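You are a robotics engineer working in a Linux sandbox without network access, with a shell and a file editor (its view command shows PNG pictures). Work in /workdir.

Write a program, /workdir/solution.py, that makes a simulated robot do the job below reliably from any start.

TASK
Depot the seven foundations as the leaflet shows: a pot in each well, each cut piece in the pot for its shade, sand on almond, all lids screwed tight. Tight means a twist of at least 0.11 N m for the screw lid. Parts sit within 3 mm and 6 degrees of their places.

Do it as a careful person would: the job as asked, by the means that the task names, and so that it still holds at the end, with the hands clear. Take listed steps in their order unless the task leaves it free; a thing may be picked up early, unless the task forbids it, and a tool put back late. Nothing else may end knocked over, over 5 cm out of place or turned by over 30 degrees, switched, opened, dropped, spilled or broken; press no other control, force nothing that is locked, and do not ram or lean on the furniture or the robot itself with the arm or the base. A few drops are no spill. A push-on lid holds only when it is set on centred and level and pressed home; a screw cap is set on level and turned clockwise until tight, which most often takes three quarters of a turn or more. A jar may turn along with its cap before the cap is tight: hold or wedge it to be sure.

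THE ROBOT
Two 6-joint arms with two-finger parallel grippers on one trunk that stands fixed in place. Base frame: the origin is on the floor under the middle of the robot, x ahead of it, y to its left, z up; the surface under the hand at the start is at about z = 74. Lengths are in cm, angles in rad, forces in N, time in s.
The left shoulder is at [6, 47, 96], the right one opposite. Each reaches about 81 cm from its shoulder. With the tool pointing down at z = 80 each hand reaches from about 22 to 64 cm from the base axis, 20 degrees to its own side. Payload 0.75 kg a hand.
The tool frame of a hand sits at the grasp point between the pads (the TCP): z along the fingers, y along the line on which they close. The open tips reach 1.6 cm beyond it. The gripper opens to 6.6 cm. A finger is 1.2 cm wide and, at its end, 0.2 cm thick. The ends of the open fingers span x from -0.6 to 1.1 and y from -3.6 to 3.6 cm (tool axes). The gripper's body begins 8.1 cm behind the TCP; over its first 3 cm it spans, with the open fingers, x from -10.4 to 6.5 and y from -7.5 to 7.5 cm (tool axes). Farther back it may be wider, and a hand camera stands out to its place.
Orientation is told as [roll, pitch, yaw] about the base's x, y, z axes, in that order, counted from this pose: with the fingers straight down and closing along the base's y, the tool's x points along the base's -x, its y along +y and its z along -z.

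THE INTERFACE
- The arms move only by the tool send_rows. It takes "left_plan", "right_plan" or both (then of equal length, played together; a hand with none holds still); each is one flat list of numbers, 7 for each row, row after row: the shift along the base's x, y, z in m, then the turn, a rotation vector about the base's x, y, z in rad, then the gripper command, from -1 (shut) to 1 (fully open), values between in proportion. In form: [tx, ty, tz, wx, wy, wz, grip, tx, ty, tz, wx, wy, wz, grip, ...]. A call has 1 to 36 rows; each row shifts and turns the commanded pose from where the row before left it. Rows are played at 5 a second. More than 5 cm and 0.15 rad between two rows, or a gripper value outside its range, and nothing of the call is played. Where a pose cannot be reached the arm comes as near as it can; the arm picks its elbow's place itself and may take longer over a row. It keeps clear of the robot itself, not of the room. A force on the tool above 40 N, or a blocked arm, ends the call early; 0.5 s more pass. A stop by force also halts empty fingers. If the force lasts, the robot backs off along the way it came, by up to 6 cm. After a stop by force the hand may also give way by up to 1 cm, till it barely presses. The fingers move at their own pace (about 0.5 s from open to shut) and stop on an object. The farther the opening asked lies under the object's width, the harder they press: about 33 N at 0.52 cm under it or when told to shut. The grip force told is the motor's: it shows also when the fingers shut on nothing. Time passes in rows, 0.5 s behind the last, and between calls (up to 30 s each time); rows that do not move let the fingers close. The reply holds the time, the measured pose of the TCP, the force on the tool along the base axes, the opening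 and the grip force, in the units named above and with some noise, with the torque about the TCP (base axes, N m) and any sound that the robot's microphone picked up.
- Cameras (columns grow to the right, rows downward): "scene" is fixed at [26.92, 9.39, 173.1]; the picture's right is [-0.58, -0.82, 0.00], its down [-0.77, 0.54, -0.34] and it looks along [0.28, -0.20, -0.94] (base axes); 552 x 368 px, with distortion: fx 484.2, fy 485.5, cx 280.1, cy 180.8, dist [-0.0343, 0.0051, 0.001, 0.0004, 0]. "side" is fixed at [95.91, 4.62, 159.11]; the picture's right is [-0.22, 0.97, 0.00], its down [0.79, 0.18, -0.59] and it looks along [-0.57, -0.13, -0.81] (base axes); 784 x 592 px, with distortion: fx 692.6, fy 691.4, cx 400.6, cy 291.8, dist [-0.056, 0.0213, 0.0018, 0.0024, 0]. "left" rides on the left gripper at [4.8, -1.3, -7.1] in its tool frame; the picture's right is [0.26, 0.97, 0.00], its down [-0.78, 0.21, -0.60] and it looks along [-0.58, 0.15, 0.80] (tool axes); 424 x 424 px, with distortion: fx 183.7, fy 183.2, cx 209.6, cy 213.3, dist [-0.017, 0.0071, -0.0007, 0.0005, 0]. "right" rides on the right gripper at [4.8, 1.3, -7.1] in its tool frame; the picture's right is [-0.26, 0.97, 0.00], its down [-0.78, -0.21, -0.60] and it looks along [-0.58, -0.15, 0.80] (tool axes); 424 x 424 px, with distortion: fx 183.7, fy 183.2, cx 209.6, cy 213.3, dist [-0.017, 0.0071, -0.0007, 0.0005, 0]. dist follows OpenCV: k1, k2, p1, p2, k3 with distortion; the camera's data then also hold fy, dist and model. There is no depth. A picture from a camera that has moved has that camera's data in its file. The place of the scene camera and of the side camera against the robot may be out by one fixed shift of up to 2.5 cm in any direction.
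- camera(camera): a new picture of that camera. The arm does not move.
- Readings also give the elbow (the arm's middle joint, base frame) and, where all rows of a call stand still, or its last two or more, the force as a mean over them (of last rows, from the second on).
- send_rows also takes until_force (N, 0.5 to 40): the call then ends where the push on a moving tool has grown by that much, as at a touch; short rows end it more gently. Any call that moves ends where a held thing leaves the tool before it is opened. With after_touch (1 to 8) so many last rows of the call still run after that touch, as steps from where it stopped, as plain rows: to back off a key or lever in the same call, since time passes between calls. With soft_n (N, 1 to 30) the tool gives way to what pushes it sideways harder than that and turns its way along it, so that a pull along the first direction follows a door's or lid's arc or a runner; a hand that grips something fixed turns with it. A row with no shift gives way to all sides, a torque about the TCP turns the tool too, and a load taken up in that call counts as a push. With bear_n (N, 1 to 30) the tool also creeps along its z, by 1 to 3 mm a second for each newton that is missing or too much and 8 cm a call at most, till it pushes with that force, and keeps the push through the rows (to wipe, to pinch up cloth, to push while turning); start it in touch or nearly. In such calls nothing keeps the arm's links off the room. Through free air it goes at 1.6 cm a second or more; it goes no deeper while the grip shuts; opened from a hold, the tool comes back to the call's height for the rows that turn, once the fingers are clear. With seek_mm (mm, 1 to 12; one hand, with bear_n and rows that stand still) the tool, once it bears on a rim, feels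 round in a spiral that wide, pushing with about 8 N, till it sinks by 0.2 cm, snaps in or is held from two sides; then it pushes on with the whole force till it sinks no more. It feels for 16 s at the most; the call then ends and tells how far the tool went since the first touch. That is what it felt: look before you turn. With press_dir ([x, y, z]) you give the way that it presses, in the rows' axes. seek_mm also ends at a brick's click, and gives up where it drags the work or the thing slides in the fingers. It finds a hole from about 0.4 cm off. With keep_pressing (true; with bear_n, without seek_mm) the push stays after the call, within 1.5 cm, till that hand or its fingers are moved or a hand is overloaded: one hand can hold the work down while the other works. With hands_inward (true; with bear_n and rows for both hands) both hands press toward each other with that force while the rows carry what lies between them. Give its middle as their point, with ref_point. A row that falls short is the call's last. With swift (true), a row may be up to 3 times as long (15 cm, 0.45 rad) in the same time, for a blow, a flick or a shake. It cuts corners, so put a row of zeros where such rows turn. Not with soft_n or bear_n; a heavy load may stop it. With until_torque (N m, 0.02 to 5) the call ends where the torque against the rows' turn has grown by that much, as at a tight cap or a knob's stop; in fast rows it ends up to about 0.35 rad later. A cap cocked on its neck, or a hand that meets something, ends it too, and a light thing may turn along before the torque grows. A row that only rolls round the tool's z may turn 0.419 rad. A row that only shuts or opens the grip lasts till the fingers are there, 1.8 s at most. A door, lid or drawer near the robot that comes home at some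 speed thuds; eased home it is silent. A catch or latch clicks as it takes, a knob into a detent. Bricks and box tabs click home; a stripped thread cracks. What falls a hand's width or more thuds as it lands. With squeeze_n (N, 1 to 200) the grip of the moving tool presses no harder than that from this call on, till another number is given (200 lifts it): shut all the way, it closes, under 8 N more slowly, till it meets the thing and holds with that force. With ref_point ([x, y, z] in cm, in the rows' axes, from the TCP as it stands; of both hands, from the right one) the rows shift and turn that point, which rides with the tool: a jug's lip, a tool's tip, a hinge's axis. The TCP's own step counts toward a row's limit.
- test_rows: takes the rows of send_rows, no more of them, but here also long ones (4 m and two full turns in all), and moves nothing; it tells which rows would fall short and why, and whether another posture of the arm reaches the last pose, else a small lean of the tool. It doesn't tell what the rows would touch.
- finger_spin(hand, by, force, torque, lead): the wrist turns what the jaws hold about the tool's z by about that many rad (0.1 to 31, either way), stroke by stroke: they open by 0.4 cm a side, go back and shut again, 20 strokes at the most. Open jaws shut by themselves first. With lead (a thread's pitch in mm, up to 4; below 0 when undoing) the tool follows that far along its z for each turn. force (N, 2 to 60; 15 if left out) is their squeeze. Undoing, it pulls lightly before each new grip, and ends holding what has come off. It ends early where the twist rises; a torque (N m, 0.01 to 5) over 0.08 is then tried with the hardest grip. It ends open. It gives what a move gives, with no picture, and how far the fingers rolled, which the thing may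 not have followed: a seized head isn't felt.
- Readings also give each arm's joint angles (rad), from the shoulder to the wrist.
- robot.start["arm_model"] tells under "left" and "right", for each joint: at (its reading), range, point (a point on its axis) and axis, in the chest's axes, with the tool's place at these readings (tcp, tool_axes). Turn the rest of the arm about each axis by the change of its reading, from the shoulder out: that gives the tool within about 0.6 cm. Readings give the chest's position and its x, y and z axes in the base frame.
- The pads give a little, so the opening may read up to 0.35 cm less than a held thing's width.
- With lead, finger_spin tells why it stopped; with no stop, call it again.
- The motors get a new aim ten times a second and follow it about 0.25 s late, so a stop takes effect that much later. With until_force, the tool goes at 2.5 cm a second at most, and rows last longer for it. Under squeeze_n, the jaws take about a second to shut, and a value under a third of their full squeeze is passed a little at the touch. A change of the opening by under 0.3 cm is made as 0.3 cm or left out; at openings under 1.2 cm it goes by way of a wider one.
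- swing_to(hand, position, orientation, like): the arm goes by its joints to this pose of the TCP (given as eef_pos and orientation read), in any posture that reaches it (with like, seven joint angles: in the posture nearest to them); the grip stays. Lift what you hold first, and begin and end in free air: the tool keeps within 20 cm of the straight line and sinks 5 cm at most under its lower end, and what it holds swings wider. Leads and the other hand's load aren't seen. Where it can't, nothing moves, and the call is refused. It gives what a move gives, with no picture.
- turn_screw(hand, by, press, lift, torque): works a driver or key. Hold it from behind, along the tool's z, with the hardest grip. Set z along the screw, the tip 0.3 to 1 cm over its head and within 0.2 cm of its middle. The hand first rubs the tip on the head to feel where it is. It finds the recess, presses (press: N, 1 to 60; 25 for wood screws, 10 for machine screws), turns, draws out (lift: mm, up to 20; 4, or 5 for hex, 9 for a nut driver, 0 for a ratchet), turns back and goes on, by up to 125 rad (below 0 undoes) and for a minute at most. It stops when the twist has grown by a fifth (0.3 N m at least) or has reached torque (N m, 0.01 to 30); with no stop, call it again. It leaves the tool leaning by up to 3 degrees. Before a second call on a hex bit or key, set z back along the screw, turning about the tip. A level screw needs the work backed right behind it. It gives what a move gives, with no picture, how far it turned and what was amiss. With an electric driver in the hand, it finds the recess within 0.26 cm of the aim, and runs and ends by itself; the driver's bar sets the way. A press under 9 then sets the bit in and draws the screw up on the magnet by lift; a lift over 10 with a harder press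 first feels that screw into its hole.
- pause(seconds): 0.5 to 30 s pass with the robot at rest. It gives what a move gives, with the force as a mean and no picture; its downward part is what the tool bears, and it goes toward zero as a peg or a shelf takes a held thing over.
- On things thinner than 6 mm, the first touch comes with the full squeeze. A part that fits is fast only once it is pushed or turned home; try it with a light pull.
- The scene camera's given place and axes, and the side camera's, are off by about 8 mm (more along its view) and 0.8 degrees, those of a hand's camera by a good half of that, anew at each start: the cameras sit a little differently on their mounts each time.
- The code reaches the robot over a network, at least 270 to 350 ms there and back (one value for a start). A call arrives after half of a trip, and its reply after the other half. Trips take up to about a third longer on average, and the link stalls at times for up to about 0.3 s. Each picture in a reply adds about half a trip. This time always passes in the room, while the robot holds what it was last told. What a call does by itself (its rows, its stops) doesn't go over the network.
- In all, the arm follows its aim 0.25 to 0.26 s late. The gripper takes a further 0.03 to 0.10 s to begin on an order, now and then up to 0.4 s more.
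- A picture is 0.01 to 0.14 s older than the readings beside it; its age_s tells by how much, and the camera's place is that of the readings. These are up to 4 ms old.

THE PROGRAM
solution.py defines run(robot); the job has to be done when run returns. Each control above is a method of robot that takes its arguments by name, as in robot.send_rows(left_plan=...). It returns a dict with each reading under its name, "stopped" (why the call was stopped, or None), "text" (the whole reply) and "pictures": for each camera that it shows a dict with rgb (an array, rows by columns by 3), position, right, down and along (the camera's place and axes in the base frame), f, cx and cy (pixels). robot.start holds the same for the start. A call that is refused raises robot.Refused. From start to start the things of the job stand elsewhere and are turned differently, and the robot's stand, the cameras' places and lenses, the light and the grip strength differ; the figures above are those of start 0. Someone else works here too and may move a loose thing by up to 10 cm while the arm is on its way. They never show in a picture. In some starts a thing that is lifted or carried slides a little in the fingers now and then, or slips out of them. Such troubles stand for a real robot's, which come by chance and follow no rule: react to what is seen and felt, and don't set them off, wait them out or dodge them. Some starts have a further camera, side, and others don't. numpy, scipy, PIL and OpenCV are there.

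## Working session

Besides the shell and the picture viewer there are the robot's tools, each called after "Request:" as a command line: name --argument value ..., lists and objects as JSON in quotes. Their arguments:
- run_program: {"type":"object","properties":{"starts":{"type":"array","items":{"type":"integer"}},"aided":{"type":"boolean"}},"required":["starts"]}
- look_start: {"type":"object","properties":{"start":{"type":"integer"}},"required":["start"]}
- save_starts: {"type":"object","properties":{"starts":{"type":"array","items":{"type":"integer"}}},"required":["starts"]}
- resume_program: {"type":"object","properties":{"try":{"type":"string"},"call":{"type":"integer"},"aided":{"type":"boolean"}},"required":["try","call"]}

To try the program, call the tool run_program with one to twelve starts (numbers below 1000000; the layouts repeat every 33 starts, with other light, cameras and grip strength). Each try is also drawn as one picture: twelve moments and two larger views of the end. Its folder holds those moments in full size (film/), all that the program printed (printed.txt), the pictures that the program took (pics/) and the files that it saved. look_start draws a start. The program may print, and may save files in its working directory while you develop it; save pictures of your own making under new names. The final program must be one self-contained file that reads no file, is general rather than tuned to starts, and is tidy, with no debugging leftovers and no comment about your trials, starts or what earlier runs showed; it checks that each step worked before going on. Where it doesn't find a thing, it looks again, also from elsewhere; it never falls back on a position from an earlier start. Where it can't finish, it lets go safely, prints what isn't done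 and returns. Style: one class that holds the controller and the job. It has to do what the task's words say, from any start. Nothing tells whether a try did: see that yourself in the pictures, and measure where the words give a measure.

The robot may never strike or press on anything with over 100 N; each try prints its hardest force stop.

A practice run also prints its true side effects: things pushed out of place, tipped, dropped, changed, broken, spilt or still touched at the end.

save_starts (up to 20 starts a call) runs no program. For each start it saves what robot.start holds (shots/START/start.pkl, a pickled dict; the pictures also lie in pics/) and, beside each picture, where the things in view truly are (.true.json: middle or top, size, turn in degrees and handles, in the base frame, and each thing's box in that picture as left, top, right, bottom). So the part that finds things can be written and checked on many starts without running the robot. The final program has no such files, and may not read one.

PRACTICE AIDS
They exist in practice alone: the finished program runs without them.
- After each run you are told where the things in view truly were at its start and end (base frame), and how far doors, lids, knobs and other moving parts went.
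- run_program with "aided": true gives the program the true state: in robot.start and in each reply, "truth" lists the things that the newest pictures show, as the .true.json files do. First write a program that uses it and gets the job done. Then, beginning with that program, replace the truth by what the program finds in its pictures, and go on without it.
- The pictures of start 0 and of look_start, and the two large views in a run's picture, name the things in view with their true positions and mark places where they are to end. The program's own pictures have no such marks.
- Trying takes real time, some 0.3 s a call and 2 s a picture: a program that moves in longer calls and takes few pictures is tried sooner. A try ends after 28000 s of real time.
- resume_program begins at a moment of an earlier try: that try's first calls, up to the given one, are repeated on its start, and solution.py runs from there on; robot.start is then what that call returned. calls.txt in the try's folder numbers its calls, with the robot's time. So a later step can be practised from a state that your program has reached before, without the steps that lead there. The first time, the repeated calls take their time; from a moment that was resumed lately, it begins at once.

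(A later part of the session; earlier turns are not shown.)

```bash
cd /workdir && cat src/c_ctl.py
```

```text
class Depotter:
    """Controls both arms and does the job."""

    def __init__(self, robot):
        self.robot = robot
        self.arms = [self.make_arm(name) for name in ("left", "right")]
        self.left, self.right = self.arms
        self.active = self.left
        self.pieces = [Record(kind=PIECE, pose=pose((STICK_X, y, STICK_Z)), loose=True, shade=shade)
                       for y, shade in zip(STICK_Y, SHADES)]
        self.things = list(self.pieces)
        self.wells = [Record(pose=pose((0, y, PALETTE_Z - WELL_DEPTH)), pot=None, pieces=[], lid=None, tight=False)
                      for y in WELL_Y]

    # ------------------------------------------------------------ arm model

    def make_arm(self, name):
        start = self.robot.start
        shoulder = np.array(start["arm_model"][name]["point"][1]) + start["chest position"]
        arm = Record(name=name, shoulder=shoulder, base=pose(shoulder), grip=OPEN, held=None, parked=False,
                     mount=pose(MOUNT[name][:3], turn(MOUNT[name][3:])), errors=np.zeros(15),
                     error_covariance=np.diag(np.r_[[0.05] * 6, [2.5] * 3, LOCAL_ERROR] ** 2),
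                     lag=np.r_[np.zeros(6), SAG, FRICTION_BAND, np.zeros(6)], balance=np.ones(3, np.float32),
                     lag_covariance=np.diag(np.r_[AIM_DOUBT, SAG_DOUBT, 0.3 * FRICTION_BAND, [0.003] * 6] ** 2))
        self.read(arm, start)
        arm.aim = forward(arm.q - self.lag_terms(arm.q, np.zeros(6)) @ arm.lag[6:])
        return arm

    @staticmethod
    def read(arm, reply):
        axes = Rotation.from_euler("xyz", reply[arm.name + "_orientation"]).as_matrix() @ DOWN
        arm.q = backward(pose(np.array(reply[arm.name + "_eef_pos"]) - arm.shoulder, axes))
        arm.width = reply[arm.name + "_gripper_width"]

    @staticmethod
    def tool(arm, q=None, errors=None):
        """True pose of the tool.  The errors are joint offsets, a shift of the arm and a local twist."""
        errors = arm.errors if errors is None else errors
        nominal = arm.base @ forward((arm.q if q is None else q) + errors[:6])
        return nudge(shifted(nominal, errors[6:9]), errors[9:])

    @staticmethod
    def joints(arm, tool):
        nominal = shifted(nudge(tool, -arm.errors[9:]), -arm.errors[6:9])
        return backward(inv(arm.base) @ nominal) - arm.errors[:6]

    def reaches(self, arm, tool, reach=REACH):
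        if norm(wrist_of(tool) - arm.base[:3, 3] - arm.errors[6:9]) > reach + 1.2:
            return False
        q = self.joints(arm, tool)
        return bool(norm(wrist_of(forward(q))) < reach and (q > JOINT_LOW).all() and (q < JOINT_HIGH).all())

    # ------------------------------------------------------------ motion

    @staticmethod
    def lag_terms(q, side):
        """How sag under the hand's weight, friction and drift add to each commanded joint angle."""
        heights = [carry(forward(q + step), -10 * Z)[2] for step in np.r_[np.zeros((1, 6)), 1e-4 * np.eye(6)]]
        return np.c_[np.diag((heights[0] - np.array(heights[1:])) / 1e-4), -np.diag(side), np.eye(6)]

    def learn_lag(self, arm, start, side, noise):
        """Update the lag model from where the joints came to rest.  Its first part corrects the known aim."""
        moved = arm.q - start
        side = np.where((side == 0) & (np.abs(moved) > 0.002), np.sign(moved), side)
        aimed = backward(arm.aim)
        by_aim = inv(jacobian(forward, aimed))
        by_aim[:, 3:] = by_aim[:, 3:] @ arm.aim[:3, :3]
        terms = np.c_[by_aim, self.lag_terms(arm.q, side)][side != 0]
        arm.lag_covariance[18:, 18:] += np.eye(6) * (0.004 ** 2 * norm(moved) + 0.0004 ** 2)
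        gain = arm.lag_covariance @ terms.T @ inv(terms @ arm.lag_covariance @ terms.T + noise ** 2 * np.eye(len(terms)))
        arm.lag = arm.lag + gain @ ((arm.q - aimed)[side != 0] - terms @ arm.lag)
        arm.lag_covariance = arm.lag_covariance - gain @ terms @ arm.lag_covariance
        arm.aim = shifted(arm.aim, arm.lag[:3]) @ pose(rotation=turn(arm.lag[3:6]))
        arm.lag[:6] = 0

    def play(self, arm, path, width=None, hold=0, free=True, **options):
        """Follow a list of joint vectors, leading each joint by its lag.  True unless stopped."""
        arm.grip = arm.grip if width is None else float(np.clip(width, 0, OPEN))
        grip = 2 * arm.grip / OPEN - 1
        start, here, side, rows = arm.q, arm.q, np.zeros(6), []
        before = self.tool(arm)
        for q in path:
            moving = np.abs(q - here) > 0.0007
            side, here = np.where(moving, np.sign(q - here), side), np.where(moving, q, here)
            aim = forward(here - self.lag_terms(here, side) @ arm.lag[6:])
            step = twist_between(arm.aim, aim)
            count = int(max(norm(step[:3]) / 4.8, norm(step[3:]) / 0.145)) + 1
            rows += [[*step[:3] / 100 / count, *step[3:] / count, grip]] * count
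            arm.aim = aim
        rows += [[0] * 6 + [grip]] * max(hold, not rows)
        for first in range(0, len(rows), 36):
            plan = [float(value) for row in rows[first:first + 36] for value in row]
            arm.reply = self.robot.send_rows(**{arm.name + "_plan": plan}, **options)
            if arm.reply["stopped"]:
                break
        self.read(arm, arm.reply)
        if arm.reply["stopped"]:
            arm.aim = forward(arm.q)
            arm.lag_covariance[:6, :6] += np.diag((2 * AIM_DOUBT) ** 2)
        elif free and hold:
            self.learn_lag(arm, start, side, 0.0015)
        self.forget_local_error(arm, twist_between(before, self.tool(arm)))
        if arm.reply["stopped"]: print("      STOPPED", arm.reply["stopped"], arm.width)  #DBG
        if arm.held and (arm.width < arm.held.kind.width - 0.6 or "left the tool" in (arm.reply["stopped"] or "")):
            raise Lost(arm.held)
        return not arm.reply["stopped"]

    @staticmethod
    def forget_local_error(arm, travel):
        keep = np.r_[np.ones(9), np.full(6, np.exp(-norm(travel[:3]) / 15 - norm(travel[3:]) / 1.0))]
        arm.errors = arm.errors * keep
        arm.error_covariance = arm.error_covariance * np.outer(keep, keep)
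        arm.error_covariance[9:, 9:] += np.diag(LOCAL_ERROR ** 2 * (1 - keep[9:] ** 2))

    @staticmethod
    def fractions(twist, step, ease):
        """Stations along a stretch, closer together toward its end if it is to be eased."""
        length = max(norm(twist[:3]) / step, norm(twist[3:]) / (0.035 * step))
        stations = np.linspace(0, 1, int(length * (1.6 if ease else 1)) + 2)[1:]
        return np.sin(stations * np.pi / 2) if ease else stations

    def line(self, arm, targets, step=2.0, start=None):
        """Joint path along straight lines through the target poses."""
        path, start = [], self.tool(arm) if start is None else start
        for index, target in enumerate(targets):
            twist = twist_between(start, target)
            if norm(twist) < 1e-6:
                continue
            path += [self.joints(arm, nudge(start, part * twist))
                     for part in self.fractions(twist, step, index == len(targets) - 1)]
            start = target
        return path

    def sweep(self, arm, start, end):
        """Joint path between two poses on which the wrist goes straight."""
        first, last = self.joints(arm, start), self.joints(arm, end)
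        wrists = wrist_of(forward(first)), wrist_of(forward(last))
        size = np.r_[wrists[1] - wrists[0], np.abs(last - first)[3:].max(), 0, 0]
        return [np.r_[arm_angles(wrists[0] + part * size[:3]), (first + part * (last - first))[3:]]
                for part in self.fractions(size, 3.6, True)]

    def move(self, arm, *targets, step=2.0, **options):
        return self.play(arm, self.line(arm, targets, step), **options)

    def settle(self, arm, target, level=0.04, height=0.08, angle=0.015, tries=6):
        """Bring the fingertips to the target within the given limits, moving as few joints as will do."""
        limits = np.array([level, level, height, angle, angle, angle])
        for _ in range(tries):
            error = twist_between(self.tool(arm) @ pose(TIP), target @ pose(TIP)) / limits
            if np.abs(error).max() < 1:
                return True
            effect = jacobian(lambda q: self.tool(arm, q) @ pose(TIP), arm.q) / limits[:, None]
            for joints in ([3, 4, 5], [2, 3, 4, 5], [0, 2, 3, 4, 5], [0, 1, 2, 3, 4, 5]):
                step = np.linalg.lstsq(effect[:, joints], error, rcond=None)[0]
                if np.abs(effect[:, joints] @ step - error).max() < 0.7:
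                    break
            0 and print("      settle", (error * limits * ([10] * 3 + [1000] * 3)).round(1), joints)  #DBG
            if not self.play(arm, [arm.q + np.eye(6)[:, joints] @ step], hold=2):
                break
        return False

    def room(self, points, ignore=()):
        """Least distance of the points from everything that stands on the table."""
        gaps = [above_block(points, RACK, RACK_Z), from_leaflet(points)]
        gaps += [above_post(points, np.array([STICK_X, y]), STICK_RADIUS, STICK_Z) for y in STICK_Y]
        gaps += [from_thing(points, thing.kind, thing.pose) for thing in self.things
                 if not any(thing is other for other in ignore)]
        return float(np.min(gaps))

    @staticmethod
    def headroom(points):
        """Least height of the points above the table, the mat and the palette."""
        return float(np.min([points[:, 2] - TABLE_Z, above_block(points, MAT, MAT_Z),
                             above_block(points, np.add(PALETTE, (-0.7, 0.7, -0.7, 0.7)), PALETTE_Z)]))

    def load_points(self, arm):
        points = hand_points(arm.width)
        return np.r_[points, hull_of(arm.held.kind, arm.hold)] if arm.held else points

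    def travel(self, arm, target, **options):
        """Go to a pose in free air by the lowest way that clears everything."""
        start, points = self.tool(arm), self.load_points(arm)
        ignore = [arm.held]
        for rise in (0, 2, 4, 6, 8, 11, 14):
            height = min(start[2, 3], target[2, 3]) + rise
            first, last = (self.within_reach(arm, shifted(end, max(height - end[2, 3], 0) * Z)) for end in (start, target))
            across = self.sweep(arm, first, last)
            swept = [carry(self.tool(arm, q), points) for q in across]
            ends = [min(self.room(part, ignore), self.headroom(part)) for part in (carry(start, points), carry(target, points))]
            if min(min(self.room(part, ignore), self.headroom(part)) for part in swept) > min(1.5, *np.add(ends, rise / 2 - 0.1)):
                break
        path = self.line(arm, [first]) + across + self.line(arm, [target], start=last)
        return self.play(arm, path, **{"hold": 2, **options})

    def within_reach(self, arm, tool):
        """The pose, drawn toward the shoulder if it lies too far out."""
        outward = wrist_of(tool) - arm.base[:3, 3] - arm.errors[6:9]
        return shifted(tool, -outward * max(1 - (REACH + 0.5) / norm(outward), 0) * (1, 1, 0))

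    # ------------------------------------------------------------ calibration

    def picture(self, name):
        return make_view(self.robot.camera(camera=name)["pictures"][name])

    def hand_view(self, arm, view=None, q=None):
        """The hand camera's picture at its pose in the work frame, with the fingers masked."""
        view = view or self.picture(arm.name)
        view = hide(altered(view, pose=arm.mount, rgb=view.rgb * arm.balance), finger_hulls(arm.width), 2)
        return altered(view, pose=self.tool(arm, q) @ arm.mount)

    def doubt(self, arm, q=None):
        """How the tool's pose depends on the arm's errors, and its covariance."""
        sensitivity = jacobian(lambda errors: self.tool(arm, q, errors), arm.errors)
        return sensitivity, sensitivity @ arm.error_covariance @ sensitivity.T

    def correct(self, arm, fit, q=None, looseness=0.01):
        """Update the arm's errors from the fit, about the TCP, of a body whose place is known."""
        sensitivity, covariance = self.doubt(arm, q)
        noise = inv(fit.information + inv(spread(10.0, 1.0)))
        gain = arm.error_covariance @ sensitivity.T @ inv(covariance + noise + spread(looseness, 0.0005))
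        arm.errors = arm.errors - gain @ noise @ fit.evidence
        arm.error_covariance = arm.error_covariance - gain @ sensitivity @ arm.error_covariance

    def register(self, arm, view, q=None, search=False):
        """Correct the arm's model by where the view shows the fixture.  Returns the corrected view."""
        covariance, pivot = self.doubt(arm, q)[1], self.tool(arm, q)[:3, 3]
        if search:
            found = search_fixture(view, np.zeros(2), 9, np.radians([-6, -3, 0, 3, 6]), np.radians([-4, 0, 4]))
            fit = fit_edges([view], fixture_edges, found.pose, spread(2.0, 0.08), (2, 1.5), pivot)
            fit.evidence = fit.information @ twist_between(pose(pivot), fit.pose @ pose(pivot))
        else:
            bare = hide(view, [hull_of(thing.kind, self.tool(arm) @ arm.hold if thing is arm.held else thing.pose)
                               for thing in self.things])
            doubt = 25 * np.sqrt(np.trace(covariance[:3, :3])) + 200 * np.sqrt(np.trace(covariance[3:, 3:]))
            reaches = [reach for reach in (10, 7, 5, 4) if reach < 2 * doubt] + [3, 2, 1.5]
            fit = fit_edges([bare], fixture_edges, np.eye(4), 4 * covariance, reaches, pivot)
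        view.fit = fit  #DBG
        if fit.matched >= (150 if search else 30) and fit.share >= (0.6 if search else 0.45):
            self.correct(arm, fit, q)
        return altered(view, pose=self.tool(arm, q) @ arm.mount)

    def look(self, arm):
        return self.register(arm, self.hand_view(arm))

    def find_fixture(self):
        """Set the work frame from a fixed camera."""
        for name in ("scene", "side"):
            if name in self.robot.start["pictures"]:
                view = self.picture(name)
                fit = search_fixture(view, np.array([48.0, 0.0]), 28, np.radians(np.arange(-45, 46, 3)), [0])
                if fit.share > 0.4:
                    yaw = np.arctan2(fit.pose[1, 0], fit.pose[0, 0])
                    work = pose(carry(fit.pose, PALETTE_Z * Z) * (1, 1, 0), turn(yaw * Z))
                    for arm in self.arms:
                        arm.base = inv(work) @ pose(arm.shoulder)
                    return altered(view, pose=inv(fit.pose) @ view.pose)

    def park(self, arm):
        if not arm.parked:
            self.travel(arm, arm.base @ pose((28, 0, 2), DOWN), hold=0)
            arm.parked = True

    def take_turn(self, arm):
        """Clear the table for this arm."""
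        self.park(self.right if arm is self.left else self.left)
        self.active, arm.parked = arm, False

    def survey_poses(self, arm):
        """Poses from which the hand camera sees the fixture and this arm's half of the table."""
        side = 1 if arm is self.left else -1
        for x, y, z, yaw, lean in ((-13, 9, 93, 0, 0), (-17, 8, 90, -45, 10), (-8, 12, 88, -80, 10), (-4, 22, 92, -90, 0),
                                   (-19, 27, 93, -15, 0), (-4, 29, 93, -15, 0), (8, 27, 94, -20, 15), (-3, 12, 86, -10, 15)):
            options = (pose((x - back, side * (y + back), z), pointing(np.radians(side * yaw), np.radians(lean)))
                       for back in range(15))
            yield next(tool for tool in options if self.reaches(arm, tool))

    def calibrate(self, arm):
        """Tour the survey poses; find the camera's mount from the fingers and the arm's errors from the fixture."""
        self.take_turn(arm)
        shots = []
        for target in self.survey_poses(arm):
            self.play(arm, self.sweep(arm, self.tool(arm), target), width=OPEN, hold=3)
            shots.append((self.picture(arm.name), arm.q))
        backdrop = np.percentile([view.grey for view, _ in shots], 75, axis=0).astype(np.float32)
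        fingers = fit_edges([altered(shots[0][0], pose=arm.mount, grey=backdrop)], lambda eye: finger_edges(OPEN),
                            np.eye(4), spread(0.4, 0.005), (18, 14, 10, 6, 4, 3, 2, 2), arm.mount[:3, 3], least=6)
        arm.mount = inv(fingers.pose) @ arm.mount
        print(arm.name, "fingers", fingers.matched, round(fingers.share, 2), end=" | ")  #DBG
        for index, (view, q) in enumerate(shots):
            self.forget_local_error(arm, np.full(6, 100.0))
            view = self.register(arm, self.hand_view(arm, view, q), q, search=index < 3)
            print(view.fit.matched, round(view.fit.share, 2), end="; " if index < 7 else "\n")  #DBG
        self.forget_local_error(arm, np.full(6, 100.0))
        arm.balance = white_balance([self.hand_view(arm, view, q) for view, q in shots])
        return [self.hand_view(arm, view, q) for view, q in shots]
```

```bash
cd /workdir && cat src/d_job.py
```

```text
    # ------------------------------------------------------------ finding things

    def of_kind(self, kind):
        return [thing for thing in self.things if thing.kind is kind]

    def discover(self, views, kind):
        """Add what the views show of a kind and is not yet known, up to one thing for each well."""
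        for fit in detect(views, kind):
            gaps = [norm(thing.pose[:2, 3] - fit.pose[:2, 3]) for thing in self.things]
            if len(self.of_kind(kind)) < len(self.wells) and min(gaps) > 2.5:
                self.things.append(Record(kind=kind, pose=fit.pose, loose=True))
                print("found", kind.name, fit.pose[:3, 3].round(1), round(np.degrees(tilt_of(fit.pose))), round(fit.score, 2), round(fit.vote, 2))  #DBG

    def vantages(self, arm, point):
        """Poses from which the hand camera sees the table about a point."""
        facing = self.bearing(arm, point)
        for ahead, yaw in ((-6, 0), (0, 0.9), (6, 0), (0, -0.9)):
            spot = point + turn(facing * Z) @ (ahead * X)
            tool = self.within_reach(arm, pose((*spot[:2], 91), pointing(facing + yaw, 0)))
            if self.reaches(arm, tool, REACH + 1) and self.room(carry(tool, hand_points(OPEN))) > 1.5:
                yield tool

    def tour(self, arm, targets):
        self.take_turn(arm)
        views = []
        for target in targets:
            self.travel(arm, target, width=OPEN)
            views.append(self.look(arm))
            self.note("tour", views[-1])  #DBG
        return views

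    def search(self, kind, near=None):
        """Look for missing things of a kind: about the given place, then over the whole table."""
        tours = [] if near is None else [(self.active, self.vantages(self.active, near))]
        for arm in sorted(self.arms, key=lambda arm: arm is not self.active):
            side = 1 if arm is self.left else -1
            for spot in ((-14, 8), (-8, 30), (14, 32)):
                tours.append((arm, self.vantages(arm, np.array([spot[0], side * spot[1], MAT_Z]))))
        for arm, targets in tours:
            if len(self.of_kind(kind)) < len(self.wells):
                print("search", kind.name, arm.name)  #DBG
                self.discover(self.tour(arm, targets), kind)

    def prepare(self):
        self.find_fixture()
        views = self.calibrate(self.left) + self.calibrate(self.right)
        for view in views: self.note("survey", view)  #DBG
        for kind in (POT, LID):
            self.discover(views, kind)
        for kind in (POT, LID):
            self.search(kind)

    # ------------------------------------------------------------ planning

    @staticmethod
    def bearing(arm, point):
        return np.arctan2(point[1] - arm.base[1, 3], point[0] - arm.base[0, 3])

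    def comfort(self, arm, tool, opening, ignore):
        """How well the hand fits into this pose, or None if it does not."""
        if not (self.reaches(arm, tool, REACH - 0.4) and self.reaches(arm, shifted(tool, 3.5 * Z))):
            return None
        hand = carry(tool, hand_points(opening))
        room, headroom = self.room(hand, ignore), self.headroom(hand)
        if room < 0.25 or headroom < 0.03:
            return None
        return min(room, 1.2) + 3 * min(headroom, 0.4) - abs(self.joints(arm, tool)[5])

    def stance(self, arm, kind, frame, lean, opening, ignore):
        """The best yaw of the hand about a thing in this pose, or None."""
        options = [(self.comfort(arm, frame @ grip_pose(kind, yaw, lean), opening, ignore), yaw) for yaw in kind.turns]
        return max((option for option in options if option[0] is not None), default=(None, None))[1]

    def plan(self, arm, thing, start, goal, ignore=()):
        """The least slanted grip with which the arm can take the thing from the start to the goal, or None."""
        kind, ignore = thing.kind, [thing, *ignore]
        for lean in np.radians(np.arange(0, 55, 3)):
            give = self.stance(arm, kind, goal, lean, kind.width + 0.8, ignore)
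            take = None if give is None else self.stance(arm, kind, start, lean, kind.width + 1.4, ignore)
            if take is not None:
                return Record(arm=arm, thing=thing, lean=lean, grip=grip_pose(kind, take, lean),
                              goal=goal @ pose(rotation=turn((give - take) * Z)))
        return None

    def best_plan(self, thing, start, goal, ignore=()):
        plans = [self.plan(arm, thing, start, goal, ignore) for arm in self.arms]
        return min(filter(None, plans), key=lambda plan: plan.lean, default=None)

    def free_spots(self, thing):
        """Free places on the mat in front of the palette, those best reached by both arms first."""
        spots = [np.array([x, y, MAT_Z]) for x in (-12.3, -10.5, -8.7) for y in np.arange(-24, 24.1, 1.5)]
        spots = [spot for spot in spots if self.room(spot[None] + 0.5 * Z, [thing]) > 4.2]
        return sorted(spots, key=lambda spot: max(norm(spot - arm.base[:3, 3]) for arm in self.arms))

    def relay_plan(self, thing, goal, ignore):
        """A plan to set the thing down where it can be taken on to the goal.  Its lean is the larger of the two."""
        plans = []
        for spot in self.free_spots(thing)[:24:3]:
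            first = self.best_plan(thing, thing.pose, pose(spot, turn(np.pi / 4 * Z)))
            second = first and self.best_plan(thing, first.goal, goal, ignore)
            if second:
                plans.append((first.lean + second.lean, altered(first, lean=max(first.lean, second.lean))))
        return min(plans, key=lambda option: option[0], default=(None, None))[1]

    def fetch(self, kind, goal, side, ignore=()):
        """Take up the loose thing that lies farthest to the given side, in a grip that suits the goal."""
        if not any(thing.loose for thing in self.of_kind(kind)):
            self.search(kind)
        for thing in sorted(self.of_kind(kind), key=lambda thing: -side * thing.pose[1, 3]):
            if not thing.loose:
                continue
            plan = self.best_plan(thing, thing.pose, goal, ignore)
            if plan is None or plan.lean > np.radians(25):
                relay = self.relay_plan(thing, goal, ignore)
                if relay and (plan is None or relay.lean < plan.lean - np.radians(7)):
                    print("relay", relay.goal[:3, 3], plan and np.degrees(plan.lean))  #DBG
                    self.pick(relay)
                    self.put_down(relay.arm, relay.goal)
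                    plan = self.best_plan(thing, thing.pose, goal, ignore)
            if plan:
                self.pick(plan)
                return plan
        return None

    # ------------------------------------------------------------ taking and letting go

    def sight(self, arm, thing):
        """Measure a thing that lies right before the hand."""
        kind, view = thing.kind, self.look(arm)
        if kind is PIECE:
            fit = fit_edges([coloured(view)], kind.edges, thing.pose, self.doubt(arm)[1] + spread(0.1, 1e-4),
                            (3, 2, 1.5), self.tool(arm)[:3, 3], kind.least, 1.5)
            fit.score = fit.share + agreement([tinted(view, kind)], kind, [fit.pose])[0, 0]
        else:
            fit = measure([view], kind, thing.pose[:3, 3], 0.8)
        print("   sight", round(fit.score, 2), fit.pose[:3, 3] - thing.pose[:3, 3], view.fit.matched)  #DBG
        self.note("sight", view, kind, fit.pose)  #DBG
        if fit.score < kind.clear:
            raise Lost(thing)
        if kind is PIECE:
            self.correct(arm, fit, looseness=0.04)
        else:
            change = yaw_of(thing.pose) - yaw_of(fit.pose)
            change = np.round(change / (np.pi / 2)) * np.pi / 2 if kind is POT else change
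            thing.pose = fit.pose @ pose(rotation=turn(change * Z))

    def pick(self, plan):
        arm, thing, kind = plan.arm, plan.thing, plan.thing.kind
        print("pick", kind.name, arm.name, round(np.degrees(plan.lean)), thing.pose[:3, 3].round(1), "call", self.robot.n)  #DBG
        self.take_turn(arm)
        self.travel(arm, shifted(thing.pose @ plan.grip, (kind.height + 1.3) * Z), width=min(kind.width + 2.9, OPEN))
        self.sight(arm, thing)
        tool = thing.pose @ plan.grip
        self.move(arm, shifted(tool, (kind.height - kind.grip_height + 0.6) * Z), tool, width=kind.width + 1.4, hold=2)
        if norm(twist_between(self.tool(arm), tool)[:3]) > 0.7:
            raise Lost(thing)
        self.settle(arm, tool, 0.1, 0.1, 0.025)
        arm.held, arm.hold = thing, inv(plan.grip)
        self.play(arm, [arm.q], width=0, hold=1, free=False, squeeze_n=kind.squeeze)
        arm.hold = inv(self.tool(arm)) @ thing.pose
        arm.hold[1, 3] -= middle_of(kind, arm.hold)[1]
        arm.grasp = arm.hold
        print("   grip", arm.width, arm.reply[arm.name + "_grip_force"], twist_between(self.tool(arm), tool)[:3])  #DBG
        if abs(arm.width - kind.width) > 0.35:
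            raise Lost(thing)
        self.move(arm, shifted(self.tool(arm), 2.0 * Z), hold=2)
        if kind is POT:
            self.check_hold(arm)

    def check_hold(self, arm):
        """Measure how the held thing sits in the fingers.  Returns the view."""
        view, kind = self.look(arm), arm.held.kind
        own = altered(view, pose=arm.mount)
        doubt = spread((0.06, 0.05, 0.15), (0.015, 0.04, 0.02)) if kind is PIECE else spread((0.15, 0.08, 0.15), (0.015, 0.04, 0.02))
        fit = fit_edges([coloured(own) if kind is PIECE else tinted(own, kind)], kind.edges, arm.grasp, doubt,
                        (4, 3, 2, 1.5), middle_of(kind, arm.grasp), kind.least, 1.5 if kind is PIECE else 0.5)
        score = fit.share + agreement([tinted(own, kind)], kind, [fit.pose])[0, 0]
        print("   hold", round(score, 2), fit.twist, view.fit.matched, view.fit.twist[:3])  #DBG
        self.note("hold", view, kind, self.tool(arm) @ fit.pose, self.tool(arm) @ arm.grasp)  #DBG
        if score > kind.clear:
            arm.hold = fit.pose
        return view

    def held_pose(self, arm):
        return self.tool(arm) @ arm.hold

    def bring(self, arm, goal, height):
        """Carry the held thing to the given height above the goal."""
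        self.travel(arm, shifted(goal, height * Z) @ inv(arm.hold))

    def let_go(self, arm, rise=3.0):
        thing, arm.held = arm.held, None
        thing.pose = self.held_pose(arm)
        self.play(arm, [], width=thing.kind.width + 0.8, hold=1, free=False)
        self.move(arm, shifted(self.tool(arm), rise * Z), hold=2)

    def put_down(self, arm, goal):
        thing = arm.held
        self.bring(arm, goal, 1.5)
        self.check_hold(arm)
        self.move(arm, shifted(goal, -0.1 * Z) @ inv(arm.hold), step=0.7, hold=1, free=False)
        self.let_go(arm)
        thing.pose = resting(thing.kind, thing.pose[:3, 3], yaw_of(thing.pose), "mat")

    def recover(self, thing):
        """Open the hand, draw it back and look for the thing that was lost."""
        arm, near = self.active, self.tool(self.active)[:3, 3]
        print("LOST", thing.kind.name, "held" if arm.held else "", near, "call", self.robot.n)  #DBG
        arm.held = None
        self.things = [other for other in self.things if other is not thing]
        self.play(arm, [], width=max(arm.width, thing.kind.width) + 0.8, hold=1, free=False)
        self.move(arm, self.within_reach(arm, shifted(self.tool(arm), 5 * Z)), hold=2)
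        if thing.kind is PIECE:
            thing.loose = False
            self.tour(arm, self.vantages(arm, near))  #DBG
        else:
            self.search(thing.kind, near)

    # ------------------------------------------------------------ pots

    def insert_pot(self, arm, goal):
        """Dip one corner into the well, push it into the well's corner, then level the pot and lower it."""
        inward = np.sign(arm.base[:3, 3] - goal[:3, 3]) * (1, 1, 0)
        corner = goal[:3, 3] + POT_HALF * inward

        def slanted(slant, push, height):
            frame = nudge(goal, np.r_[push * inward + height * Z, slant * np.cross(Z, inward)], corner)
            return frame @ inv(arm.hold)

        self.travel(arm, slanted(0.1, -0.25, WELL_DEPTH + 0.9))
        view = self.look(arm)
        self.note("over", view, POT, self.held_pose(arm))  #DBG
        self.move(arm, slanted(0.1, -0.25, WELL_DEPTH + 0.2), hold=2)
        self.settle(arm, slanted(0.1, -0.25, WELL_DEPTH + 0.2), 0.12, 0.15, 0.02)
        for stage in ((0.1, -0.25, WELL_DEPTH - 0.5), (0.1, 0.25, WELL_DEPTH - 0.6), (0, 0.2, -0.1), (0, 0, -0.2)):
            self.move(arm, slanted(*stage), step=0.4, hold=1, free=False)
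        error = twist_between(goal, self.held_pose(arm))
        print("   inserted", error)  #DBG
        return error[2] < 0.3

    def find_neck(self, view, frame, doubt):
        """Fit the neck of a pot that stands in its well."""
        return fit_edges([tinted(view, POT)], neck_edges, frame, spread((doubt, doubt, 0.01), 0.003), (2, 1.5, 1.5), least=1.0)

    def place_pot(self, well):
        plan = self.fetch(POT, well.pose, -1)
        if not plan:
            return False
        arm, pot = plan.arm, plan.thing
        if not self.insert_pot(arm, plan.goal):
            self.move(arm, shifted(self.tool(arm), 2.5 * Z), hold=2)
            self.put_down(arm, pose(self.free_spots(pot)[0], plan.goal[:3, :3]))
            return False
        self.let_go(arm)
        view = self.look(arm)
        fit = self.find_neck(view, well.pose, 0.06)
        print("   neck", round(fit.share, 2), fit.matched, fit.twist[:2])  #DBG
        self.note("placed", view, POT, fit.pose)  #DBG
        pot.pose, pot.loose, well.pot = fit.pose, False, pot
        return True

    # ------------------------------------------------------------ pieces

    def place_piece(self, piece, well):
        """Lower the piece into the pot's neck as far as the fingers allow and release it there."""
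        rim = well.pose[2, 3] + POT_HEIGHT
        plan = piece.loose and self.best_plan(piece, piece.pose, shifted(well.pose, (POT_HEIGHT - 0.2) * Z), [well.pot, *well.pieces])
        if not plan:
            return False
        arm, goal = plan.arm, pose((*well.pot.pose[:2, 3], rim), plan.goal[:3, :3])
        self.pick(plan)
        self.bring(arm, goal, 1.0)
        self.check_hold(arm)
        tool = goal @ inv(arm.hold)
        tool = shifted(tool, (rim + 0.2 - carry(tool, hand_points(PIECE.width))[:, 2].min()) * Z)
        self.move(arm, tool, step=0.7, hold=2)
        self.settle(arm, tool, 0.07, 0.15, 0.03)
        self.check_hold(arm)  #DBG
        print("   at", twist_between(goal, self.held_pose(arm))[:3], "call", self.robot.n)  #DBG
        self.let_go(arm)
        view = self.look(arm)
        well.pot.pose = self.find_neck(view, well.pot.pose, 0.04).pose
        seat = shifted(well.pot.pose, (POT_FLOOR + (PIECE_HEIGHT - 0.06) * len(well.pieces)) * Z)
        fit = fit_edges([coloured(view)], face_edges, seat, spread((0.3, 0.3, 0.02), 0.003), (6, 4, 3, 2, 1.5), least=PIECE.least)
        print("   piece", piece.shade, round(fit.share, 2), fit.twist[:2], "pot", (well.pot.pose - well.pose)[:2, 3])  #DBG
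        self.note("placed", view, PIECE, fit.pose)  #DBG
        piece.pose, piece.loose = fit.pose, False
        well.pieces.append(piece)
        return True

    # ------------------------------------------------------------ lids

    def find_lid(self, arm, guess):
        """Fit a lid that sits on its pot."""
        view = self.look(arm)
        fit = fit_edges([tinted(view, LID)], lid_edges, guess, spread((0.05, 0.05, 0.3), 0.02), (4, 3, 2, 1.5),
                        middle_of(LID, guess), LID.least)
        self.note("rest", view, LID, fit.pose)  #DBG
        return fit

    def place_lid(self, well):
        """Centre the lid over the neck and lower it by the shoulder alone, which keeps it from wavering."""
        rim = shifted(well.pose, POT_HEIGHT * Z)
        plan = self.fetch(LID, shifted(rim, -LID_START * Z), 1, [well.pot, *well.pieces])
        if not plan:
            return False
        arm, lid = plan.arm, plan.thing
        self.bring(arm, plan.goal, 1.9)
        for height in (1.0, 0.45):
            view = hide(self.check_hold(arm), [hull_of(LID, self.held_pose(arm))], 2)
            well.pot.pose = self.find_neck(view, well.pot.pose, 0.03).pose
            catch = pose((*well.pot.pose[:2, 3], rim[2, 3] - 0.18), plan.goal[:3, :3])
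            q = self.joints(arm, catch @ inv(arm.hold))
            lower = np.eye(6)[1] / norm((catch - arm.base)[:2, 3])
            self.move(arm, self.tool(arm, q - height * lower), step=0.7, hold=2)
        self.settle(arm, self.tool(arm, q - height * lower), 0.035, 0.12, 0.012, 10)
        print("   hover", twist_between(self.tool(arm, q - height * lower), self.tool(arm))[:3], "pot", (well.pot.pose - well.pose)[:2, 3], "call", self.robot.n)  #DBG
        self.play(arm, [arm.q + depth * lower for depth in (0.15, 0.3, 0.45, 0.6, 0.75)], hold=1, free=False)
        print("   down", twist_between(catch, self.held_pose(arm)), arm.reply[arm.name + "_ft_force"])  #DBG
        self.let_go(arm, 2.0)
        fit = self.find_lid(arm, shifted(catch, (0.18 - LID_START) * Z))
        print("   rest", round(fit.share, 2), twist_between(rim, fit.pose)[:5])  #DBG
        lid.pose, lid.loose, well.lid = pose(fit.pose[:3, 3]), False, lid
        return True

    def stroke_plan(self, well):
        """The arm, lean and half angle of the longest easy turning stroke on this well's lid."""
        options, ignore = [], [well.lid, well.pot, *well.pieces]
        for arm, lean in itertools.product(self.arms, np.radians(np.arange(0, 43, 3))):
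            facing = self.bearing(arm, well.pose[:3, 3])
            for half in np.arange(0.3, 1.85, 0.15):
                ends = [well.lid.pose @ grip_pose(LID, facing + side * half, lean) for side in (1, -1)]
                if any(self.comfort(arm, end, LID.width + 1.2, ignore) is None for end in ends):
                    break
                options.append(Record(arm=arm, lean=lean, half=half, facing=facing))
        return max(options, key=lambda option: np.log(option.half) - 3 * option.lean, default=None)

    def tighten(self, well):
        """Turn the lid clockwise, stroke by stroke, until the pads slip on it with more than the twist asked for."""
        plan = self.stroke_plan(well)
        if not plan:
            return False
        arm, lid, turned, firm = plan.arm, well.lid, 0.0, 0
        print("   strokes", arm.name, round(np.degrees(plan.lean)), plan.half, "call", self.robot.n)  #DBG

        def grip(yaw, height):
            return shifted(lid.pose, height * Z) @ grip_pose(LID, plan.facing + yaw, plan.lean)

        self.take_turn(arm)
        self.travel(arm, grip(plan.half, 1.6), width=LID.width + 1.2)
        lid.pose = pose(self.find_lid(arm, lid.pose).pose[:3, 3])
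        steps = np.linspace(plan.half, -plan.half, int(2 * plan.half / 0.65) + 2)
        lowest = well.pose[2, 3] + POT_HEIGHT - LID_END
        while True:
            self.move(arm, grip(plan.half, 0), hold=2)
            self.settle(arm, grip(plan.half, 0), 0.08, 0.15, 0.025)
            self.play(arm, [arm.q], width=0, hold=1, free=False, squeeze_n=LID.squeeze)
            for start, end in zip(steps, steps[1:]):
                turned += start - end
                lid.pose[2, 3] = max(lid.pose[2, 3] - LID_PITCH * (start - end) / (2 * np.pi), lowest)
                self.play(arm, [self.joints(arm, grip(yaw, -0.2)) for yaw in np.linspace(start, end, 6)[1:]], hold=1, free=False)
                axis = forward(arm.q)[:3, 2]
                twist = np.dot(arm.reply[arm.name + "_moment"], axis) / axis[2]
                firm = firm + 1 if twist > TIGHT + 0.02 else 0
                print(f"      {turned:.1f}:{twist:.2f}", twist_between(grip(end, 0), self.tool(arm))[[0, 1, 2, 5]], np.round(arm.reply[arm.name + "_ft_force"]))  #DBG
                if firm == 2:
                    break
            self.play(arm, [arm.q], width=LID.width + 1.2, hold=1, free=False)
            if firm == 2 or turned > 11:
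                break
            self.play(arm, [self.joints(arm, grip(yaw, 0.15)) for yaw in np.arange(end, plan.half, 0.14)])
        self.move(arm, shifted(self.tool(arm), 2.0 * Z), hold=2)
        self.travel(arm, grip(0, 2.2))
        fit = self.find_lid(arm, lid.pose)
        print("   screwed", round(fit.share, 2), fit.pose[2, 3] - lowest, firm, "call", self.robot.n)  #DBG
        well.tight = firm == 2 and fit.pose[2, 3] < lowest + 0.15
        return True

    # ------------------------------------------------------------ the job

    def attempt(self, step, *arguments):
        """Do one step of the job, several times over if need be."""
        for _ in range(5):
            try:
                if step(*arguments):
                    return True
            except Lost as lost:
                self.recover(lost.thing)
        return False

    def work(self):
        self.prepare()
        self.checkpoint("ready")  #DBG
        for well in reversed(self.wells):
            self.attempt(self.place_pot, well)
        self.checkpoint("pots")  #DBG
        for piece, well in zip(self.pieces, self.wells + self.wells[-1:]):
            if well.pot:
                self.attempt(self.place_piece, piece, well)
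        self.checkpoint("pieces")  #DBG
        for well in self.wells:
            if well.pieces and self.attempt(self.place_lid, well):
                self.checkpoint(f"lid{well.pose[1, 3]:.0f}")  #DBG
                self.attempt(self.tighten, well)
        for arm in self.arms:
            self.park(arm)
        print([(bool(well.pot), len(well.pieces), bool(well.lid), bool(well.tight)) for well in self.wells])  #DBG
```

```bash
cd /workdir && cat src/z_rec.py; cat mk.sh; cat e12.py; cat mock.py; ls; ls runs 2>/dev/null | head -50
```

```text
import pickle, traceback, base64, zlib, copy
KINDS = {k.name: k for k in (POT, LID, PIECE)}
class Rec:
    def __init__(s, robot):
        s.r = robot; s.start = robot.start; s.Refused = robot.Refused; s.log = []; s.n = 0; s.truth = robot.start.get('truth')
    def __getattr__(s, name):
        def call(**kw):
            out = getattr(s.r, name)(**kw); s.n += 1
            s.truth = out.get('truth') or s.truth
            if 'ound' in out.get('text', '') and name != 'camera': print('      SOUND', s.n, [l for l in out['text'].split('\n') if 'ound' in l])
            s.log.append((name, kw, {k: v for k, v in out.items() if k not in ('pictures', 'text')})); return out
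        return call
KEEP = {'notes': [], 'ckpt': {}}
def _note(self, label, view, kind=None, frame=None, extra=None):
    small = altered(view, rgb=cv2.imencode('.png', np.clip(view.rgb / self.active.balance if label != 'survey' else view.rgb, 0, 255).round().astype(np.uint8))[1], grey=None, hidden=np.packbits(view.hidden), balance=self.active.balance if label != 'survey' else 1.0,
                    truth=self.robot.truth, tool=self.tool(self.active), arm=self.active.name, extra=extra, width=self.active.width)
    KEEP['notes'].append((label, small, kind and kind.name, frame, self.robot.n))
class _P(pickle.Pickler):
    def persistent_id(s, o): return next((n for n, k in KINDS.items() if o is k), None)
class _U(pickle.Unpickler):
    def persistent_load(s, n): return KINDS[n]
def _checkpoint(self, label):
    import io; f = io.BytesIO(); _P(f).dump({k: v for k, v in vars(self).items() if k != 'robot'})
    KEEP['ckpt'][label] = (self.robot.n, f.getvalue()); print('== checkpoint', label, self.robot.n)
Depotter.note = _note; Depotter.checkpoint = _checkpoint
def restore(robot):
    import io; d = Depotter.__new__(Depotter); n, state = pickle.loads(zlib.decompress(base64.b64decode(STATE)))
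    vars(d).update(_U(io.BytesIO(state)).load()); d.robot = robot; robot.n = n
    return d
np.set_printoptions(precision=2, suppress=True, linewidth=200)
def run(robot):
    rec = Rec(robot); KEEP['truth'] = rec.truth
    import io, contextlib; out = io.StringIO()
    try:
        with contextlib.redirect_stdout(out):
            try: main(rec, KEEP)
            except Exception: traceback.print_exc(file=out)
    finally:
        open('out.txt', 'w').write(out.getvalue()); print('\n'.join(out.getvalue().split('\n')[-TAIL:]))
        pickle.dump(rec.log, open('log.pkl', 'wb')); pickle.dump(KEEP, open('keep.pkl', 'wb'))
#!/bin/bash
# usage: mk.sh main.py [RUN LABEL] -> practice build (optionally with embedded checkpoint state)
cd /workdir; cat src/a_geo.py src/b_*.py src/c_*.py src/d_*.py $1 src/z_rec.py 2>/dev/null > solution.py
if [ -n "$2" ]; then python - <<P
import pickle,glob,zlib,base64
d=glob.glob('/workdir/runs/$2*')[0]; c=pickle.load(open(d+'/keep.pkl','rb'))['ckpt']['$3']
open('solution.py','a').write('STATE=%r\n'%base64.b64encode(zlib.compress(pickle.dumps(c))).decode()); print('resume',d,'call',c[0])
P
fi
python -c "import ast;ast.parse(open('/workdir/solution.py').read())"; wc -l solution.py


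TAIL = 3
def main(robot, keep):
    Depotter(robot).work()
from dv import *
import os
class Mock:
    def __init__(s):
        s.start=pickle.load(open('shots/0/start.pkl','rb')); s.n=0; s.d=None; s.turned=0
    def send_rows(s,**kw):
        s.n+=1; arm=s.d.left if 'left_plan' in kw else s.d.right; n=arm.name; P=np.array(kw[n+'_plan']).reshape(-1,7)
        assert norm(P[:,:3],axis=1).max()<=0.05 and norm(P[:,3:6],axis=1).max()<=0.15 and len(P)<=36
        s.rows+=len(P)+2.5
        T=arm.aim; q=backward(T)
        if not ((q>JOINT_LOW-.15).all() and (q<JOINT_HIGH+.15).all()) or norm(wrist_of(T))>60.5: print('LIMIT',q,norm(wrist_of(T)))
        w=arm.grip
        if w==0: w=arm.held.kind.width-0.05 if arm.held else 3.65
        s.turned=s.turned+abs(P[:,5].sum()) if arm.grip==0 and not arm.held else (0 if arm.held else s.turned)
        return {n+'_eef_pos':T[:3,3]+arm.shoulder,n+'_orientation':Rotation.from_matrix(T[:3,:3]@DOWN).as_euler('xyz'),n+'_gripper_width':w,'stopped':None,n+'_grip_force':1,n+'_ft_force':[0,0,0],n+'_moment':[0,0,0.2*(s.turned>6.3)]}
class Fake(Depotter):
    def note(s,*a): pass
    def checkpoint(s,*a): pass
    def lag_terms(s,q,side): return np.zeros((6,18))
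    def learn_lag(s,*a): pass
    def look(s,arm): s.robot.pics+=1; return altered(V,pose=s.tool(arm)@arm.mount,fit=Record(matched=0,twist=np.zeros(6)))
    def sight(s,arm,thing): s.look(arm)
    def check_hold(s,arm): return s.look(arm)
    def find_neck(s,v,f,d): return Record(pose=f,share=1,matched=1,twist=np.zeros(6))
    def find_lid(s,arm,g): s.look(arm); return Record(pose=g.copy(),share=1)
    def play(s,arm,path,*a,**k):
        if path:
            pts=hand_points(arm.width)
            r=min(min(s.room(carry(s.tool(arm,q),pts),[t for t in s.things if norm(t.pose[:2,3]-s.tool(arm,q)[:2,3])<2.5+0.6*(t is arm.held)]),s.headroom(carry(s.tool(arm,q),pts))+0.2) for q in path)
            if r<0.15: print('CLOSE',round(r,2),s.tool(arm,path[-1])[:3,3],sys._getframe(1).f_code.co_name,sys._getframe(2).f_code.co_name)
        return super().play(arm,path,*a,**k)
    def prepare(s):
        for arm in s.arms: arm.base=pose(arm.shoulder-ORG)
        s.things+= [Record(kind=k,pose=p,loose=True) for k,p in LAY]
V=survey(34)['views'][0]
if __name__=='__main__':
    if not os.path.exists('lay.pkl'):
        out={}
        for st in (34,40,51,55,62,76,87,94):
            K=survey(st); out[st]=(K['org'],[(k.name,f.pose) for k in (POT,LID) for f in detect(K['views'],k)[:6]])
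        pickle.dump(out,open('lay.pkl','wb'))
    LL=pickle.load(open('lay.pkl','rb'))
    for st in map(int,sys.argv[1:]):
        ORG,L=LL[st]; LAY=[({'pot':POT,'lid':LID}[k],p) for k,p in L]; print('#### start',st,ORG); t=time.time()
        r=Mock(); r.rows=r.pics=0; d=Fake(r); r.d=d; d.work(); print('#### calls',r.n,'pics',r.pics,'s',r.rows/5,'cpu',round(time.time()-t))
all_truth.pkl
ba.pkl
ba2.pkl
cam.py
dv.py
e10.py
e11.py
e12.py
e13.py
e14.py
e15.py
e16.py
e2.py
e3.py
e4.py
e5.py
e6.py
e7.py
e8.py
e9.py
edge.py
exbase.py
fix.py
kin.py
lay.pkl
mk.sh
mock.py
mont.py
mount.pkl
mounts.pkl
pics
plot.py
rows.pkl
runs
shots
solution.py
src
src_bak1
start0
summ.py
t1.py
t10.py
t11.py
t12.py
t13.py
t14.py
t15.py
t16.py
t17.py
t18.py
t19.py
t2.py
t20.py
t21.py
t22.py
t23.py
t24.py
t25.py
t26.py
t27.py
t28.py
t29.py
t3.py
t30.py
t31.py
t32.py
t33.py
t34.py
t35.py
t36.py
t37.py
t38.py
t39.py
t4.py
t40.py
t41.py
t42.py
t43.py
t44.py
t45.py
t5.py
t6.py
t7.py
t8.py
t9.py
tl.py
tr.py
tt.py
up.py
v
003_start9
004_start0
005_start0
006_start0
006_start14
006_start9
007_start14
008_start14
009_start0
010_start0
011_start0
012_start34
012_start40
012_start51
012_start55
012_start62
012_start76
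012_start87
012_start94
013_start34
014_start34
015_start34
016_start34
017_start34
018_start34
019_start34
020_start34
020_start40
020_start51
020_start55
020_start62
020_start76
020_start87
020_start94
021_start34
022_start34
023_start34
023_start40
023_start51
024_start34
```

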